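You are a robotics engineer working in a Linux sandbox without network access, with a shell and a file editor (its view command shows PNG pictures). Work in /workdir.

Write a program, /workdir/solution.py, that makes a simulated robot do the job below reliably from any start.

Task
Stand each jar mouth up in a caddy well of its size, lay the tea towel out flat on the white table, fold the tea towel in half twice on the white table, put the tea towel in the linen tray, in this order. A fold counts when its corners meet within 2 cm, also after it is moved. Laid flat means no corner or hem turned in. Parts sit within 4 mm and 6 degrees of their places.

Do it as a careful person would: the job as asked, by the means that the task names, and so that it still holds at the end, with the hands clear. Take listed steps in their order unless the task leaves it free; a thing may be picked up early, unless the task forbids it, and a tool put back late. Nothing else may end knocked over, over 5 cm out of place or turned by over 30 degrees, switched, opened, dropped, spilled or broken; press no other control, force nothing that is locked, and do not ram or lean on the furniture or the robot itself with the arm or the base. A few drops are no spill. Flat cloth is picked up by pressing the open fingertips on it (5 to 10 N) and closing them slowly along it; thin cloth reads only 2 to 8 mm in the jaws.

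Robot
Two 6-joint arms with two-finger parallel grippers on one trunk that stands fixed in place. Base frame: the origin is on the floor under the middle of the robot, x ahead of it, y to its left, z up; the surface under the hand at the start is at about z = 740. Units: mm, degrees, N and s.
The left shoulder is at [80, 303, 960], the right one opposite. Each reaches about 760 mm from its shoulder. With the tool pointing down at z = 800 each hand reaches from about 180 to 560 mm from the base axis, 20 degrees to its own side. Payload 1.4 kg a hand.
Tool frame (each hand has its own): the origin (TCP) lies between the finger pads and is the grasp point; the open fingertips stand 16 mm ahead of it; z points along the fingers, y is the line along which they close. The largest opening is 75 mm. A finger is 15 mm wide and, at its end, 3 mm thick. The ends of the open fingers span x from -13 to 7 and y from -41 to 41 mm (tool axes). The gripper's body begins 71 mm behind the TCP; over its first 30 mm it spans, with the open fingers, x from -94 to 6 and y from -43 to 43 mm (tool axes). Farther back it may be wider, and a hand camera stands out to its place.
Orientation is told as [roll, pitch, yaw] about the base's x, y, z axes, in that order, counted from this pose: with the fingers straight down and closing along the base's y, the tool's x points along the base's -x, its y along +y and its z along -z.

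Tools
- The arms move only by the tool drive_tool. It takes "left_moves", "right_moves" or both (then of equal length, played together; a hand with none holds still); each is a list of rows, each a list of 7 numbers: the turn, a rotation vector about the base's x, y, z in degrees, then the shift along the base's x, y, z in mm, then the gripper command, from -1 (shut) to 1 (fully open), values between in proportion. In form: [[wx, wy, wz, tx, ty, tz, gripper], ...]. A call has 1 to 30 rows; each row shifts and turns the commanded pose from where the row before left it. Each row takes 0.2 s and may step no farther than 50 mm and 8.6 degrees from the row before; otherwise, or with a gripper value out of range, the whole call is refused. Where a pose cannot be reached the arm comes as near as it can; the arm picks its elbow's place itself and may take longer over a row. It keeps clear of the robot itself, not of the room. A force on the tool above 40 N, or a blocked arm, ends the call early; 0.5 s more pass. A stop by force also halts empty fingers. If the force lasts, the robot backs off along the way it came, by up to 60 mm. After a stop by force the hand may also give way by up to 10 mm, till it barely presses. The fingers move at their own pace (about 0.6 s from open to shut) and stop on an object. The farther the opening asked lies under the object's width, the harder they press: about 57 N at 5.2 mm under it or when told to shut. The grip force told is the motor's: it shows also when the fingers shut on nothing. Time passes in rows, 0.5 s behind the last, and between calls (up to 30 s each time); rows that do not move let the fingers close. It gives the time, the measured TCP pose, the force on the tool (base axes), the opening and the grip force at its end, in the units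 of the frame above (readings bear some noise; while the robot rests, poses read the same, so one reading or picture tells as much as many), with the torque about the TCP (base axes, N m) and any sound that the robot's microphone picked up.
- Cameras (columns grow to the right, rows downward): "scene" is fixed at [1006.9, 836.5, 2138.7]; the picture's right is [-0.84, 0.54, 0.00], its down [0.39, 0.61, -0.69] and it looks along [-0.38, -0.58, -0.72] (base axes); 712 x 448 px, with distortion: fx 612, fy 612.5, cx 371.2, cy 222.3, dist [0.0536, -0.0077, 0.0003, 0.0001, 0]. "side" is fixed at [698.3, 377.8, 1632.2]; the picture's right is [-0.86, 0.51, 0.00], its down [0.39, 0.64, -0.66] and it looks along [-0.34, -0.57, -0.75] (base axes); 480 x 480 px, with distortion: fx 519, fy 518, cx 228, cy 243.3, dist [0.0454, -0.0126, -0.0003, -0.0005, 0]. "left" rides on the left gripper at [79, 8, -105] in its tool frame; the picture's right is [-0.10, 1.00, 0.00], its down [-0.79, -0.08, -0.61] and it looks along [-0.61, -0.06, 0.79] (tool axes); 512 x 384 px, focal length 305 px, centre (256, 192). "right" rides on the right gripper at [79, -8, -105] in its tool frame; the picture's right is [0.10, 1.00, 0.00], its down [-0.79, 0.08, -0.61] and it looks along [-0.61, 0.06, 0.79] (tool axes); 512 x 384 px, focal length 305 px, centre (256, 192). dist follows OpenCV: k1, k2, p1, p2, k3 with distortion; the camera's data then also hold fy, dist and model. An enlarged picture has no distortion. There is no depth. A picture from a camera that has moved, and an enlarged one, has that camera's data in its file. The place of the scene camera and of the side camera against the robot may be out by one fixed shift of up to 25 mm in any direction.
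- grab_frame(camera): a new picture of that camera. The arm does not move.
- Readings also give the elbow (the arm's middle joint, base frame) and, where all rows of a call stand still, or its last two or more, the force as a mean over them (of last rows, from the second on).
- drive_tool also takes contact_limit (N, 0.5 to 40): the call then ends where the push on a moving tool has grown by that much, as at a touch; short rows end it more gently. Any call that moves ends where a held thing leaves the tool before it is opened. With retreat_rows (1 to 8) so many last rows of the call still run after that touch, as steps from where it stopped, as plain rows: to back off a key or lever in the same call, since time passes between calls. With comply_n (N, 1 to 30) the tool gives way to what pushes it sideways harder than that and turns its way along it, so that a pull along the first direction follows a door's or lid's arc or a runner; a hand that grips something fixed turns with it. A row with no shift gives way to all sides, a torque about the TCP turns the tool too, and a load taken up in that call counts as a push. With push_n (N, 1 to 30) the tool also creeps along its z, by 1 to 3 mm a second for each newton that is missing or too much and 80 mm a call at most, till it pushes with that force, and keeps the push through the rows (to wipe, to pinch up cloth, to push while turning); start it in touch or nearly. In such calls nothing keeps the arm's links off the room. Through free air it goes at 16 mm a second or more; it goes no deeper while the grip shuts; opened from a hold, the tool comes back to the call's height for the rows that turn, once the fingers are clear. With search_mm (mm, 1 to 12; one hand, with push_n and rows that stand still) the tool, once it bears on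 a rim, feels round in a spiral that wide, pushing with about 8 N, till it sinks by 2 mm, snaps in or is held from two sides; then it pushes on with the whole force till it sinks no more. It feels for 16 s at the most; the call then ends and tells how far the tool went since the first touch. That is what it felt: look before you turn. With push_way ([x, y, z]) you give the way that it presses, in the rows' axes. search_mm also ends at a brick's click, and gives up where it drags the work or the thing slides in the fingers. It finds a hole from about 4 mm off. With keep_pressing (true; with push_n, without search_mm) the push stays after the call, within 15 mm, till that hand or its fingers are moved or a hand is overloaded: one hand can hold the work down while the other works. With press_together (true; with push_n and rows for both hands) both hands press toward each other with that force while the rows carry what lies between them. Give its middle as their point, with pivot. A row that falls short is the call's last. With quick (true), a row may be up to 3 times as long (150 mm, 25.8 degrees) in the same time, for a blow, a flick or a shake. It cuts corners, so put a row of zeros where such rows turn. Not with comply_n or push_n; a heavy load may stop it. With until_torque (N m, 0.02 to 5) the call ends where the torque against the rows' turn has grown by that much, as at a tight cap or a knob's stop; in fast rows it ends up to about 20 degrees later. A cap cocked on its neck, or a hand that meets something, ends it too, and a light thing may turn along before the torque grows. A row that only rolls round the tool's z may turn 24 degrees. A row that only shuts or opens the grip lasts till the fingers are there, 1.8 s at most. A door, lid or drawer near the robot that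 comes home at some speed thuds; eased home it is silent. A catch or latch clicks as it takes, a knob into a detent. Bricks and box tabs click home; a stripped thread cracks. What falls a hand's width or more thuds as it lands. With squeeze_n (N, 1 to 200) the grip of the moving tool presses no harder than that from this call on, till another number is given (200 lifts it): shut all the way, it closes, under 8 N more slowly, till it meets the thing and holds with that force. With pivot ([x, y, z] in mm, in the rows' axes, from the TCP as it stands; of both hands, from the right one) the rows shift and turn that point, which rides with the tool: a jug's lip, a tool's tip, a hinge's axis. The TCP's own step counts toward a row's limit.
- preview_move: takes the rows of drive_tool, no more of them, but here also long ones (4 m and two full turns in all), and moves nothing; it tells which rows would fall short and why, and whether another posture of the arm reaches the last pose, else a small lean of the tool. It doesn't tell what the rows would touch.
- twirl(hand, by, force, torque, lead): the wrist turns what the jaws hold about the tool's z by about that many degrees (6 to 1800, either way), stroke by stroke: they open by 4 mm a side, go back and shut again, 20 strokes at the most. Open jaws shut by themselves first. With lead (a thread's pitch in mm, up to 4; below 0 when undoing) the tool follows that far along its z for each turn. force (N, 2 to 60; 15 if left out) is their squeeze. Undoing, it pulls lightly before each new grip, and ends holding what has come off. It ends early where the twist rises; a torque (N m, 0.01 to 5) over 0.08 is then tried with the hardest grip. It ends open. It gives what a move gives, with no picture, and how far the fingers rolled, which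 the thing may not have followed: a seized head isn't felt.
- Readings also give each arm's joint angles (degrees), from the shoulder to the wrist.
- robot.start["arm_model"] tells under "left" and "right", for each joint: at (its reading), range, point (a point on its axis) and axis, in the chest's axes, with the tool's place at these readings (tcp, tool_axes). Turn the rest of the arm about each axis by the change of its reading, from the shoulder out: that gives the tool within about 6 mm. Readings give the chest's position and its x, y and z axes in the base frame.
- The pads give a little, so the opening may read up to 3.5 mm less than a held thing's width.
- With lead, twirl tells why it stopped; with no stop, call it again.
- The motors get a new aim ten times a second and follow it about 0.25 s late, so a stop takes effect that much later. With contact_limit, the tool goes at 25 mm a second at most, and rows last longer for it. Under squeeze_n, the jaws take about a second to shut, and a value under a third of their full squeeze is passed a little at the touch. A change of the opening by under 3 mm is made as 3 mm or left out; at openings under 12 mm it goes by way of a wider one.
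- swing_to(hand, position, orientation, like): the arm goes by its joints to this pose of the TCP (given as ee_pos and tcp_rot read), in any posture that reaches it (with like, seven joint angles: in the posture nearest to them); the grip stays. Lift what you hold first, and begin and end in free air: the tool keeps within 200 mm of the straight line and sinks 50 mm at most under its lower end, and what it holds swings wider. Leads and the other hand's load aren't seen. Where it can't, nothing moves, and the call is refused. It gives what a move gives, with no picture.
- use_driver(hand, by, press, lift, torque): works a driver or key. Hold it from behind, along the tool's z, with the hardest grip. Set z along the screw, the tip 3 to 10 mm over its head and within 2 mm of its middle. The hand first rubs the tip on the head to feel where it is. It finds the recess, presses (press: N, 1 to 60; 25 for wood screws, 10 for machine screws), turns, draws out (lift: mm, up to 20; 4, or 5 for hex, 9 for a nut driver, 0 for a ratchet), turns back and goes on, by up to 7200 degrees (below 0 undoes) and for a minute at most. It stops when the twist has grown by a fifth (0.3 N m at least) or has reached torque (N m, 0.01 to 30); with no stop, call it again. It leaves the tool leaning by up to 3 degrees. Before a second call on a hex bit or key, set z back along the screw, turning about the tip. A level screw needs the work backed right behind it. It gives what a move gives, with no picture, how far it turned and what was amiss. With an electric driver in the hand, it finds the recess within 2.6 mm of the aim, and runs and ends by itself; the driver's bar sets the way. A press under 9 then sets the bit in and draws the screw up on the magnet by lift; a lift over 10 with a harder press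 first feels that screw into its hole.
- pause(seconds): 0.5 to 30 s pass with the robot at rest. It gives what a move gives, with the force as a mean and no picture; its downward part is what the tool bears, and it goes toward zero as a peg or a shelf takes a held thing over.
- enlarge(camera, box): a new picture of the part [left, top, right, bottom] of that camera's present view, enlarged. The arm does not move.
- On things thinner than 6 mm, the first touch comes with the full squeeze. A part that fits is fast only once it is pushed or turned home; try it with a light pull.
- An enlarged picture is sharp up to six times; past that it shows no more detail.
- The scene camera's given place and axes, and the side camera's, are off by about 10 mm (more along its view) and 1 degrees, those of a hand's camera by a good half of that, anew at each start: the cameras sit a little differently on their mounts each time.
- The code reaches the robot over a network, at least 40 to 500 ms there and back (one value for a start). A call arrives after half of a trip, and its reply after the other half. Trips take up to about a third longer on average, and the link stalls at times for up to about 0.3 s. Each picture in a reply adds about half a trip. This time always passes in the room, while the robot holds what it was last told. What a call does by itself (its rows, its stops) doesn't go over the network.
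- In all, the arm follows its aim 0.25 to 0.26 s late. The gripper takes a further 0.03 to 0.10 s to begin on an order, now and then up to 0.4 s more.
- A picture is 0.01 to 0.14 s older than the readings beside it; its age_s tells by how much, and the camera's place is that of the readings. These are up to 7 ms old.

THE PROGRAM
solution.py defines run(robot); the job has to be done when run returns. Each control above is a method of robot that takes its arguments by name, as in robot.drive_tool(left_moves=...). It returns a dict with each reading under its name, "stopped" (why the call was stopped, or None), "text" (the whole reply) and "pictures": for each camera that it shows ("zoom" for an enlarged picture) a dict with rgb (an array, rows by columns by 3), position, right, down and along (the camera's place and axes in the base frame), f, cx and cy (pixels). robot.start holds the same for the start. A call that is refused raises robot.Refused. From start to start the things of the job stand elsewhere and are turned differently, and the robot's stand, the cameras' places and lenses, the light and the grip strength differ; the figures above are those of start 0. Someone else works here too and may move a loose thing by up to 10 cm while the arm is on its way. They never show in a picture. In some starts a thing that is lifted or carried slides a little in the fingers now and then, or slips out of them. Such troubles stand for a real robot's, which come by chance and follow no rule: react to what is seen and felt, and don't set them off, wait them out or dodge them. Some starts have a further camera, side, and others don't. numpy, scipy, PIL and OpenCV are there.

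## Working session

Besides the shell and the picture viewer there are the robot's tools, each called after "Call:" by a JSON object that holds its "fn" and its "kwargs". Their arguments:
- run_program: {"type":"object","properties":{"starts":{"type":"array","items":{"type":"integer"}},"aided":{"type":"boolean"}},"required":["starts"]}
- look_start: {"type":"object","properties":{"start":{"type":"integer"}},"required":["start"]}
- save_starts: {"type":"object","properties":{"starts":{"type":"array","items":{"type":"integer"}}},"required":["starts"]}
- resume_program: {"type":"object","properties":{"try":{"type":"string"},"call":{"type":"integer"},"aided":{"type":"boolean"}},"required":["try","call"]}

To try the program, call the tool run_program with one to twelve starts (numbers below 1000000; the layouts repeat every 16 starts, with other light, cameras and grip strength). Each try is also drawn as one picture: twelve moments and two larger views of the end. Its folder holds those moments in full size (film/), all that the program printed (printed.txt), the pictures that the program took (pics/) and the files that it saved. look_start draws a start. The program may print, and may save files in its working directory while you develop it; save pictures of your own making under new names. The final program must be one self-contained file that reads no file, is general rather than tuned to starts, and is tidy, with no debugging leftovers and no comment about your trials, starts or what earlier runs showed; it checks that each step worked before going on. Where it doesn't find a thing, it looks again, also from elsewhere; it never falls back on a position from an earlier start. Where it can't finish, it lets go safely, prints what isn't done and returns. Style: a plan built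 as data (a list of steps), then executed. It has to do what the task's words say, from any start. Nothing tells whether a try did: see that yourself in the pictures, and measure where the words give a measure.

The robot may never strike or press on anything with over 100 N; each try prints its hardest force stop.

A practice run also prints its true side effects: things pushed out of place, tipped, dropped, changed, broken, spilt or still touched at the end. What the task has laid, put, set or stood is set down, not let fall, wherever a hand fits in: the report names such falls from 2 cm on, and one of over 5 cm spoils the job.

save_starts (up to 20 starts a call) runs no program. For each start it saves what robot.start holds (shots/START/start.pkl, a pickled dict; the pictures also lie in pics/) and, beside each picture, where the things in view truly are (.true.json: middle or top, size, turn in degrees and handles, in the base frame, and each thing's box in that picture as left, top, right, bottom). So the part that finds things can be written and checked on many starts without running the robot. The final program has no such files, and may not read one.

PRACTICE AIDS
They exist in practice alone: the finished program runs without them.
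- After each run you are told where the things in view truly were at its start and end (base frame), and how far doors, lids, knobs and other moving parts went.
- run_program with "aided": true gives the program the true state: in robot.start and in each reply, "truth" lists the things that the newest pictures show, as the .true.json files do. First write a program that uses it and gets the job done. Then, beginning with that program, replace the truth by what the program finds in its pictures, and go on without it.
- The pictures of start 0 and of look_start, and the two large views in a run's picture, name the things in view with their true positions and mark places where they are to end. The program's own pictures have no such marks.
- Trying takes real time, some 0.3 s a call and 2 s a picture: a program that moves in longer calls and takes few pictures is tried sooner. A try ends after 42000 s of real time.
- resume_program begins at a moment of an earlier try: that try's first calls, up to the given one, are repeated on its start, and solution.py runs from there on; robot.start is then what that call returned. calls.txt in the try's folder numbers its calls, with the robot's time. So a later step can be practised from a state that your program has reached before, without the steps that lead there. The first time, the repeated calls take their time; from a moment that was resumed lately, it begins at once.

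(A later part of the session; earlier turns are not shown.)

View /workdir/view/a.png

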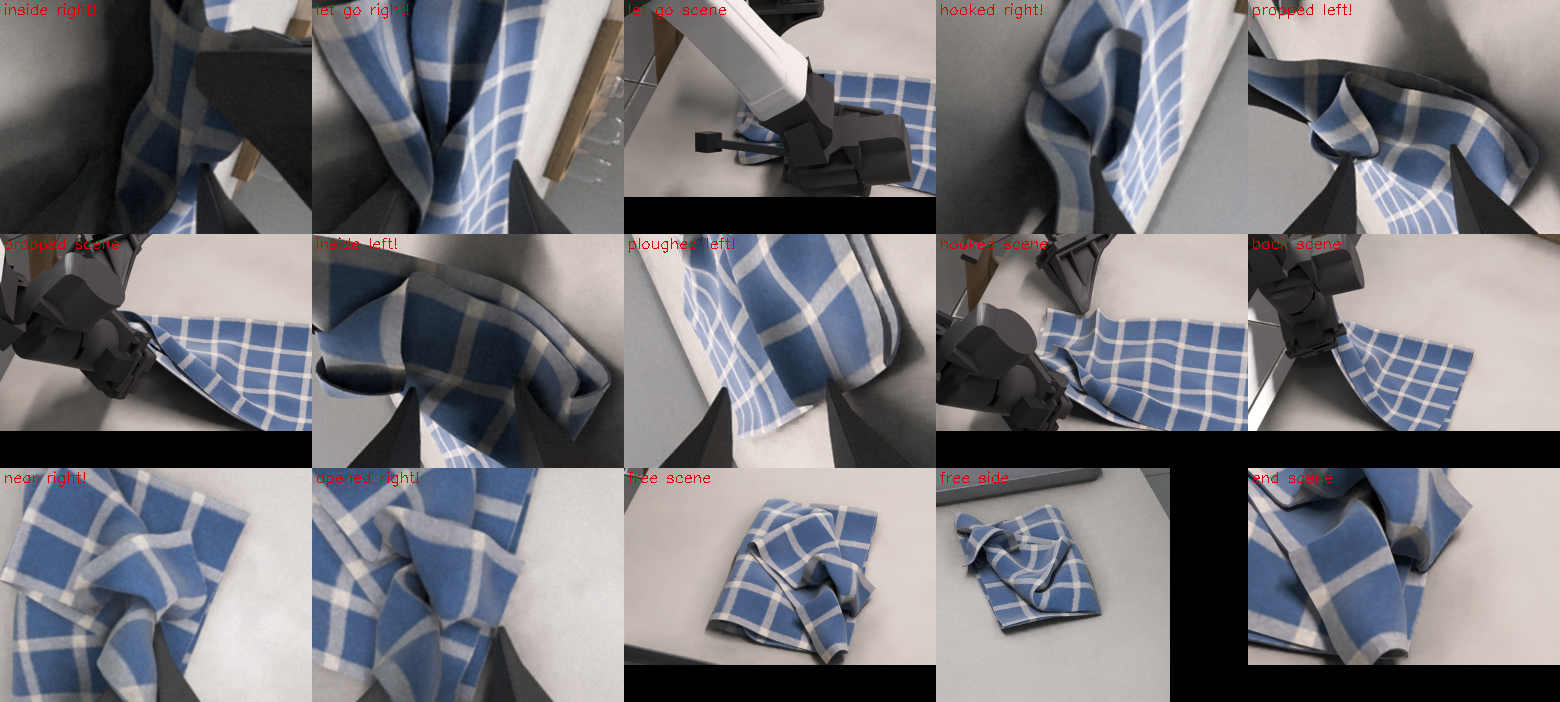

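```bash
cd /workdir; ls src dev; wc -l src/*
```

```text
dev:
__pycache__
c.sh
ed.py
fake.py
harness.py
jr.py
kin.py
kit.py
kit2.py
kit3.py
kit3_hook.txt
kit4.py
kit5.py
lg.py
mont.py
o.sh
old
pick.py
pics.py
pnp.pkl
r.sh
r2.sh
replay.py
rows.py
s.sh
seq.py
smoke.sh
sol.py
t1.py
t10.py
t11.py
t12.py
t13.py
t14.py
t15.py
t16.py
t17.py
t18.py
t19.py
t2.py
t20.py
t21.py
t22.py
t23.py
t24.py
t25.py
t26.py
t27.py
t28.py
t29.py
t3.py
t30.py
t31.py
t32.py
t33.py
t34.py
t35.py
t36.py
t37.py
t38.py
t39.py
t3b.py
t4.py
t40.py
t41.py
t42.py
t43.py
t44.py
t45.py
t46.py
t47.py
t48.py
t49.py
t5.py
t50.py
t51.py
t6.py
t7.py
t8.py
t9.py
truth.py
tw.py
vis0.py
x_calib.py
x_full.py
x_jars.py
x_r.py
x_r1.py
x_r2.py
x_r3.py
x_smoke.py
x_smoke2.py
x_towel.py
xbot.py

src:
00_head.py
10_arm.py
20_rig.py
30_view.py
35_calib.py
40_find.py
42_jars_see.py
43_close.py
45_room.py
50_station.py
55_survey.py
60_jar_plan.py
62_jar_move.py
70_towel_see.py
72_towel_haul.py
74_towel_steps.py
80_plan.py
   106 src/00_head.py
   195 src/10_arm.py
   144 src/20_rig.py
   144 src/30_view.py
   250 src/35_calib.py
   148 src/40_find.py
   145 src/42_jars_see.py
    99 src/43_close.py
    80 src/45_room.py
   160 src/50_station.py
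   173 src/55_survey.py
   119 src/60_jar_plan.py
   252 src/62_jar_move.py
   221 src/70_towel_see.py
   304 src/72_towel_haul.py
   340 src/74_towel_steps.py
    41 src/80_plan.py
  2921 total
```

```bash
cd /workdir; cat dev/kit5.py; cat dev/x_r.py; cat dev/r2.sh
```

```text
def hands(st): return [(a.name[0],(a.tip-[0,0,740]).round(),round(a.force[2]),a.width,round(a.grip_force)) for a in st.arms]
def tell(st,label,*a): say(label,*a,*state(st)[:2]); return towel_truth(st,SPY)
PEEL=Pinch(opening=64,lead=32,strictness=6,within=3,drop=20,force=6,bulk=1,cant=3.2*DEG)
JAW=50.
class Over:
    """corner: the open corner at the near end"""
    def __init__(s,st,arms,corner,way,inward,size,drag):
        s.st,s.rig,s.arms,s.corner,s.way,s.inward,(s.W,s.L),s.drag=st,st.rig,arms,at_height(corner,TABLE_Z),way,inward,size,drag
    def postures(s,arm,rows,opening=0.):
        u,v,z,yaw,cant,lean=np.array(rows,float).T; B=arm is s.arms[1]; inward=s.inward*(1-2*B); hand=inward@left_of(s.way)
        tool=canted_attitude(bearing(-inward)+hand*yaw*DEG,-lean*DEG,cant*DEG*hand)
        rear=s.corner+B*s.W*s.inward+np.outer(u,s.way)+np.outer(v,inward)+np.outer(z,UP)
        return arm.reach_tip(rear+hand*np.reshape(opening,(-1,1))/2*tool[...,1],tool)
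    def report(s,label,paths,openings):
        r=s.st.room; (a,p),(b,q)=paths.items()
        return (label,[((m.slack(x)/DEG).round().astype(int),r.clearance(m,x,o).round().astype(int)) for (m,x),o in zip(paths.items(),openings)],gap_between(a,p,b,q,openings).round())
A_IN=[(70,-50,40,88,58,0),(72,-42,9,88,58,0),(72,28,9,88,58,0)]
def to_corner(u,v): return [(48+u,25+v,8,72,58,0),(28+u,22+v,8,55,58,0),(20+u,18+v,7,38,58,0)]
A_PROP=[(22,20,45,42,56,0),(26,22,78,45,54,0)]
def b_in(o,end): return [(-24,o.W-88,35,46,56,0),(-22,o.W-88,8,46,56,0),(22,o.W-88,8,44,57,0),(22,(o.W-88+end)/2,8,42,58,0),(21,end,7,40,58,0)]
A_DOWN=[(24,16,58,42,55,0),(20,6,24,40,56,0)]
def arc_rows(o,v=20,short=20,drop=17,end_cant=-8):
    F=o.L-o.drag; b=F-232
    return [(20,v,24,38,54,2),(20+.25*(b-20),v,50,28,44,10),(20+.62*(b-20),v,88,22,30,18),(b,v,128,18,18,26)]+[(*r[:3],(18 if r[2]>120 else 10),r[3],30) for r in [(F-190,v,128,8),(F-150,v,118,0),(F-100,v,95,end_cant),(F-62,v,62,end_cant),(F-short-12,v,32,end_cant),(F-short,v,drop,end_cant)]]
def comb_rows(last,comb=(24,5)):
    u,v,z,_,cn,l=last; return [(u+comb[0]/2,v,z+2,_,cn+5,l),(u+comb[0],v,z+comb[1],_,cn+12,l),(u+comb[0],v,z+40,_,cn+18,l),(u+5,v-10,z+75,_,cn+24,l)]
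def peel_of(o,cant=15):
    B=o.arms[1]; grip=o.corner+15*o.way+52*o.inward
    g=Haul(o.st,[Pull(B,grip+np.outer([0,10],UP),np.full(2,bearing(-o.inward)),10*UP)],PEEL)
    tool=B.forward(g.paths[B][SUBSTEPS])[1]; at=lambda u,v,z,k:B.reach_tip(grip+u*o.way+v*o.inward+z*UP,tilted(k*cant*DEG*o.inward)@tool)
    return g,np.array([at(4,-12,32,.6),at(8,-22,55,1)]),np.array([at(3,-16,32,1),at(0,-8,65,1),at(0,15,110,1)])
def clamp(o,arm,row):
    u,v,z,*r=row; q=o.postures(arm,[(u,v,z+2,*r),(u,v,z+5,*r)],[JAW/2,4])
    with suppress(Slip): o.rig.follow({arm:q},speed=.15,opening=4.); o.rig.set_jaws({arm:0.})
def push_away(st,tw,q,by):
    m=q.mean(0); sh=np.outer(np.linspace(0,1,6),by)
    pulls=[Pull(a,m+[-30,70*a.side,0]+sh,np.full(6,np.pi),10*UP) for a in st.arms]
    h=Slide(st,pulls,RESTING_TOUCH)
    for a,p in h.paths.items(): a.opening=14; st.travel(a,p[0],rest=1)
    h.approach=lambda t:None; h.run(tw)
def over_run(o,tw,short=20,drop=17,comb=(24,5)):
    st,rig,(A,B)=o.st,o.rig,o.arms; g,rise,down=peel_of(o); mid=o.corner+o.W/2*o.inward+40*o.way; at=surroundings(mid,115,70)
    B.opening=PEEL.opening; st.travel(B,g.paths[B][0],rest=1); g.pinch(); rig.follow({B:rise},speed=.4)
    p=o.postures(A,A_IN,JAW); A.opening=JAW; st.travel(A,p[0],rest=1); rig.follow({A:p[1:2]},speed=.4); rig.settle({A:p[1]},within=2,tries=2)
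    rig.follow({A:p[2:]},speed=.25,rest=1); tell(st,'inside',hands(st)); film(st,at,[A.name+'!'],'inside')
    rig.follow({B:down[:1]},speed=.3); rig.set_jaws({B:46.}); rig.follow({B:down[1:]},speed=.4); c=tell(st,'let go'); film(st,at,[A.name+'!','scene'],'let go')
    k=np.argsort(norm(c-o.corner))[:2]; u,v=((c[k]-o.corner)@np.array([o.way,o.inward]).T).max(0); say('shift',round(u),round(v))
    rows=to_corner(u,v); p=o.postures(A,rows,JAW); rig.follow({A:p},speed=.2,rest=1); rig.settle({A:p[-1]},within=1.5,tries=2); tell(st,'corner')
    clamp(o,A,rows[-1]); tell(st,'hooked',hands(st)[1]); film(st,at,[A.name+'!'],'hooked')
    rig.follow({A:o.postures(A,A_PROP)},speed=.4)
    rows=b_in(o,52); p=o.postures(B,rows,JAW); B.opening=JAW; st.travel(B,p[0],rest=1); tell(st,'propped'); film(st,at,[B.name+'!','scene'],'propped')
    rig.follow({B:p[1:2]},speed=.4,rest=1); rig.settle({B:p[1]},within=2,tries=2); rig.follow({B:p[2:3]},speed=.25,rest=1); film(st,at,[B.name+'!'],'inside')
    rig.follow({B:p[3:],A:o.postures(A,A_DOWN)},speed=.2,rest=2); tell(st,'ploughed'); film(st,at,[B.name+'!'],'ploughed')
    clamp(o,B,rows[-1]); tell(st,'hooked',hands(st)); film(st,at,['scene'],'hooked')
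    rows=arc_rows(o,short=short,drop=drop); gap=52+6-20; paths={A:o.postures(A,rows),B:o.postures(B,[(u,gap-6,*r) for u,v,*r in rows])}
    rig.follow({a:q[:4] for a,q in paths.items()},speed=.4); tell(st,'back',round(norm(A.tip-B.tip))); at=surroundings(mid+(o.L/2-o.drag)*o.way,130,110); film(st,at,['scene'],'back')
    rig.follow({a:q[4:8] for a,q in paths.items()},speed=.4,rest=2); c=tell(st,'near',hands(st)); film(st,at,[A.name+'!'],'near')
    far=o.corner+(o.L-o.drag)*o.way; k=np.argsort(c[:,2])[:2]; sh=at_height(c[k].mean(0)-far,0.); sh+=(((c[k]-far)@o.inward).max()-sh@o.inward)*o.inward; say('shift',sh.round())
    paths={a:a.shift_tip(q[8:],sh) for a,q in paths.items()}
    rig.follow(paths,speed=.25,rest=2); rig.settle({a:q[-1] for a,q in paths.items()},within=2.5,tries=2); tell(st,'laid',hands(st))
    o.corner=o.corner+sh; own=lambda a,rows:[(u,gap-6 if a is B else v,*r) for u,v,*r in rows]
    with suppress(Slip): rig.follow({a:o.postures(a,own(a,rows[-1:]),36) for a in o.arms},speed=.1,opening=36.)
    tell(st,'opened'); film(st,at,[A.name+'!'],'opened')
    rig.follow({a:o.postures(a,own(a,comb_rows(rows[-1],comb)),36) for a in o.arms},speed=.25)
    c=loc(st,o.way,'released'); st.park(); film(st,surroundings(at_height(c.mean(0),TABLE_Z)-75*o.way+90*o.inward,115),['scene','side'],'free'); film(st,surroundings(c.mean(0),45),['scene'],'end')
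def experiment(robot):
    st=take_over(robot,'/workdir/runs/026_start1/t325.pk'); watch_work(st,False); lenient(); rig=st.rig; n=variant()
    st.room.towel=table_points(st.room.table)[:,:2]; st.look(st.cameras['scene']); c=corners(st); way=unit(c[2:].mean(0)-c[:2].mean(0))
    push_away(st,None,np.array([c.mean(0)+98*left_of(way)]),[114,-8,0]); st.park(); st.look(st.cameras['scene']); c=corners(st); tell(st,'slid')
    way=unit(c[2:].mean(0)-c[:2].mean(0)); corner=c[0]
    o=Over(st,st.arms[::-1],corner,way,left_of(way),(192,312),corner[0]+312-545); over_run(o,None)
#!/bin/bash
cd /workdir; date; L=$(ls -d runs/*/ | tail -${1:-2}); for d in $L; do echo $d; cat $d/out.txt | dev/c.sh | grep -v "see_towel\|END" | cut -d' ' -f3- | cut -c1-250; done
python3 - $L <<'G'
import sys,cv2,numpy as np
ims=[cv2.imread(d+'film1.png') for d in sys.argv[1:]]; cv2.imwrite('/workdir/view/a.png',np.vstack([i for i in ims if i is not None]))
G
```

```bash
cd /workdir
dev/r2.sh 1; cd dev; python3 t41.py 069_start1 0 40 | cut -c1-220
```

```text
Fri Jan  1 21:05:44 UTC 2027
runs/069_start1/
VARIANT 4
run [[395 -93 1] [392 -100 2] [701 -70 5] [703 -62 1]] [8 9 310 310 307 314] [13.7 0 13.7 0] 
slid [[395 -93 1] [392 -100 2] [701 -70 5] [703 -62 1]] [8 9 310 310 307 314]
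pinch [[ 3 11 10]] [[395 -64 12] [393 -64 26] [697 -72 4] [701 -63 1]] [14 11 306 304 301 309] [3.5 21 13.7 0]
inside [l [413 -57 49] -2 3.5 21 r [462 -48 27] -2 49.5 0] [[397 -58 52] [395 -56 65] [678 -79 7] [694 -65 5]] [13 21 301 289 285 305]
let go [[400 -95 1] [387 -9 21] [683 -77 1] [695 -65 4]] [89 17 297 304 283 314]
shift 5 84
corner [[356 -17 27] [378 67 23] [646 -80 1] [662 -73 3]] [86 18 312 306 298 317]
hooked r [410 12 13] 2 2.0 60 [[360 -15 38] [383 69 25] [646 -80 1] [662 -73 4]] [87 18 309 303 296 313]
propped [[374 -98 110] [379 -25 77] [654 -102 2] [665 -91 3]] [80 16 310 295 300 302]
ploughed [[364 -111 53] [380 -28 25] [656 -101 2] [667 -91 3]] [89 15 308 286 297 294]
hooked [l [400 50 12] 2 0.0 46 r [410 -86 20] 2 2.0 60] [[364 -111 53] [380 -28 25] [656 -101 2] [667 -91 3]] [89 15 308 286 297 294]
back 141 [[295 -100 185] [288 -30 148] [502 -167 2] [514 -159 3]] [79 14 290 293 284 297]
near [l [464 75 62] 1 0.0 46 r [480 -63 62] 0 2.0 60] [[490 -76 127] [483 -2 49] [504 -166 3] [514 -159 3]] [108 12 151 171 154 166]
shift [-36. -81. 0]
laid [l [474 -2 17] 1 0.0 46 r [ 480 -142 17] 3 2.0 60] [[492 -155 83] [515 -90 22] [516 -180 6] [525 -172 3]] [92 12 88 91 84 86]
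opened [[509 -164 81] [525 -90 13] [517 -180 3] [525 -171 3]] [101 11 80 90 80 82]
released [[497 -153 104] [538 -92 5] [519 -179 3] [527 -170 3]] [123 11 107 88 107 79]
local [[-24 -2 75] [23 54 -24] [-4 -30 -26] [5 -22 -26]]
0 [273.  109.3 387.1] c-32.1 [ 0  0 -2] 13.7 0.1| [323.4  41.1 331.2] c20.0 [2 2 2] 13.7 0.1| [ 295  -99    1  294 -107    1  603  -91    5  607  -83    1] 
1 [273.  109.  386.8] c-32.1 [ 0 -1  0] 13.7 0.1| [323.3  41.1 331.2] c20.0 [3 2 0] 13.7 0.0| [ 295  -99    1  294 -107    1  603  -91    5  607  -83    1] 
2 [273.  109.  386.8] c-32.1 [2 0 0] 13.7 0.0| [323.9  40.9 330.8] c20.0 [1 0 0] 13.7 0.1| [ 295  -99    1  294 -107    1  603  -91    5  607  -83    1] 
4 [414.7  82.9  68.2] c-0.3 [0 1 1] 13.7 0.0| [324.   40.8 330.8] c20.0 [0 0 0] 13.7 0.1| [ 295  -99    1  294 -107    1  603  -91    5  607  -83    1] 
5 [414.6  82.6  67.4] c-0.3 [-1  0  1] 13.7 0.1| [418.3 -60.1  70.6] c15.0 [1 1 1] 13.7 0.1| [ 295  -99    1  294 -107    1  603  -91    5  607  -83    1] 
6 [416.1  81.8  19.8] c-0.1 [0 0 1] 13.7 0.1| [416.5 -60.5  18.8] c-0.1 [-5 -2  1] 13.7 0.1| [ 295  -99    1  294 -107    1  603  -91    5  607  -83    1] 
7 [416.1  82.   -1.5] c-0.2 [ 0 -1  4] 13.7 0.4| [420.1 -57.8   1.1] c0.3 [-5 -4  5] 13.7 0.6| [ 294  -99    1  294 -107    1  603  -91    5  607  -83    1] 
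8 [525.5  73.6  -3.5] c-1.3 [-6  3  2] 13.7 0.1| [521.3 -62.    0.8] c14.1 [-6 -1  3] 13.7 0.1| [ 391 -101    1  389 -108    2  697  -82    5  700  -74    1] 
9 [523.6  75.2  59.7] c-0.2 [ 5 -4  0] 13.7 0.0| [517.5 -61.6  65.6] c13.4 [-1 -1 -1] 13.7 0.1| [ 391 -101    1  388 -108    2  697  -82    5  700  -74    1] 
10 [155.7 436.7 287.3] c0.1 [1 0 1] 13.7 0.1| [518.2 -61.7  66.5] c13.5 [ 0  0 -1] 13.7 0.2| [ 391 -101    1  388 -108    2  697  -82    5  700  -74    1] 
11 [155.4 436.6 286.9] c0.1 [1 0 2] 13.7 0.1| [ 156.1 -436.5  288.1] c-0.0 [0 0 2] 13.7 0.1| [ 391 -101    1  388 -108    2  697  -82    5  700  -74    1] 
13 [405.6 -74.7  70.7] c2.8 [-3  4 -1] 64.4 0.0| [ 155.6 -436.5  287.7] c-0.0 [2 0 1] 13.7 0.1| [ 391 -101    1  388 -108    2  697  -82    5  700  -74    1] 
14 [406.3 -71.7  21.5] c3.3 [-4  4  0] 64.4 0.0| [ 155.6 -436.4  287.6] c-0.0 [ 1 -1  2] 13.7 0.2| [ 391 -101    1  388 -108    2  697  -82    5  700  -74    1] 
15 [404.6 -70.7  -2. ] c2.9 [ 3 -2 13] 64.0 0.2| [ 155.5 -436.2  287.4] c-0.0 [ 1 -1  2] 13.7 0.0| [ 391 -101    1  389 -108    1  697  -82    5  700  -74    1] 
16 [410.2 -71.7  21.1] c3.0 [-5  4  0] 64.4 0.1| [ 155.4 -436.2  287.3] c-0.0 [ 1 -1  1] 13.7 0.1| [ 391 -101    1  388 -108    1  697  -82    5  700  -74    1] 
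17 [408.4 -71.4  -1.7] c3.2 [ 2  0 13] 64.0 0.2| [ 155.3 -436.1  287.2] c-0.0 [ 1 -1  1] 13.7 0.0| [ 391 -101    1  389 -109    1  697  -82    5  700  -74    1] 
18 [406.9 -60.2  -2.7] c3.1 [ 2 -4 12] 18.7 0.0| [ 155.3 -436.1  287.1] c-0.0 [1 0 1] 13.7 0.0| [390 -79   1 387 -80   6 697 -82   6 700 -74   1] 
19 [407.  -60.2  -2.7] c3.0 [ 2 -5 12] 18.7 0.1| [ 155.2 -436.1  287. ] c-0.0 [ 1 -1  1] 13.7 0.0| [390 -79   1 387 -80   6 697 -82   6 700 -74   1] 
20 [408.4 -59.4  -2.5] c2.9 [ 1 -4 11] 6.6 40.1| [ 155.2 -436.   286.9] c-0.0 [1 0 1] 13.7 0.0| [392 -73   3 391 -73   6 696 -83   5 700 -74   1] 
21 [410.9 -60.6   9.8] c2.6 [ 3 -2 -2] 3.5 21.1| [ 154.2 -436.7  286.7] c-0.2 [1 0 1] 13.7 0.0| [392 -72  12 390 -72  26 693 -84   4 698 -75   1] 
22 [412.2 -57.5  48.4] c-10.8 [ 3 -3 -2] 3.5 21.0| [ 154.1 -436.6  286.6] c-0.2 [ 1 -1  1] 13.7 0.1| [393 -67  51 392 -65  65 689 -85   4 694 -76   1] 
23 [412.3 -57.2  48.5] c-10.8 [ 3 -3 -1] 3.5 21.1| [ 465.7 -123.    59.1] c48.4 [-4  0  2] 49.5 0.0| [393 -67  52 392 -64  65 689 -85   4 694 -76   1] 
24 [412.3 -57.1  48.6] c-10.8 [ 4 -3  0] 3.5 21.5| [ 468.4 -115.2   30. ] c48.5 [-4  1  2] 49.5 0.1| [394 -67  52 392 -64  65 689 -85   4 694 -76   1] 
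25 [412.6 -56.5  48.6] c-10.8 [ 3 -2 -2] 3.5 21.3| [462.5 -47.7  27.1] c48.4 [ 4  0 -2] 49.5 0.0| [394 -66  52 392 -64  65 674 -90   7 691 -77   5] 
27 [407.6 -51.9  28.9] c-10.9 [ 3 -3 -1] 3.5 20.7| [462.5 -47.2  27.1] c48.4 [ 4 -2 -1] 49.5 0.0| [389 -61  32 387 -59  46 674 -90   5 691 -77   5] 
28 [406.1 -49.6  26.9] c-10.8 [ 2 -2 -1] 46.4 0.1| [462.8 -47.5  26.9] c48.4 [ 3 -1 -2] 49.5 0.1| [ 396 -103    1  375  -47   27  679  -88    1  692  -77    4] 
29 [399.3 -22.7 107.9] c-11.1 [ 2 -3  0] 46.4 0.0| [462.4 -47.1  27.1] c48.4 [ 3 -1 -2] 49.5 0.1| [ 396 -103    1  384  -17   21  679  -88    1  692  -77    4] 
32 [399.  -21.7 108. ] c-11.1 [ 2 -2  0] 46.4 0.1| [429.7  29.5  22.2] c47.9 [ 2  1 -3] 49.5 0.0| [381 -35  17 374  59  24 641 -92   1 658 -84   3] 
33 [397.8 -20.6 107.7] c-11.0 [ 3 -2  0] 46.4 0.0| [418.6  17.8  24.8] c48.3 [ 2  0 -2] 49.5 0.0| [353 -25  26 377  59  23 642 -91   1 658 -84   3] 
34 [397.5 -20.3 107.8] c-10.9 [ 3 -2 -1] 46.4 0.1| [418.6  18.8  25.8] c48.4 [ 1 -1 -2] 49.5 0.1| [353 -24  26 376  59  23 642 -91   1 658 -84   3] 
35 [397.5 -20.1 108. ] c-10.9 [ 3 -2  0] 46.4 0.6| [418.8  18.9  26.2] c48.4 [ 0 -1 -3] 49.5 0.1| [353 -24  27 376  59  23 642 -91   1 658 -84   3] 
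36 [397.4 -19.9 108.3] c-10.9 [ 2 -2 -1] 46.4 0.0| [409.6  12.2  13.1] c48.6 [0 2 2] 4.3 0.1| [357 -23  37 382  61  25 642 -91   1 658 -84   4] 
37 [397.4 -19.8 108.3] c-10.9 [ 2 -2  0] 46.4 0.0| [409.6  12.2  13.1] c48.6 [0 1 2] 2.0 60.2| [357 -22  38 381  61  25 642 -91   1 658 -84   4] 
39 [397.3 -19.6 108.4] c-10.9 [ 3 -2  0] 46.4 0.0| [418.2 -68.   77.3] c46.5 [ 1  0 -2] 2.0 59.7| [ 370 -105  110  375  -32   74  650 -113    2  661 -102    3] 
40 [369.5 -15.1  52.6] c-47.0 [ 1 -1  2] 50.3 0.1| [418.1 -68.2  77.2] c46.4 [ 0  1 -2] 2.0 59.7| [ 370 -106  110  376  -33   77  650 -113    2  661 -102    3] 
```

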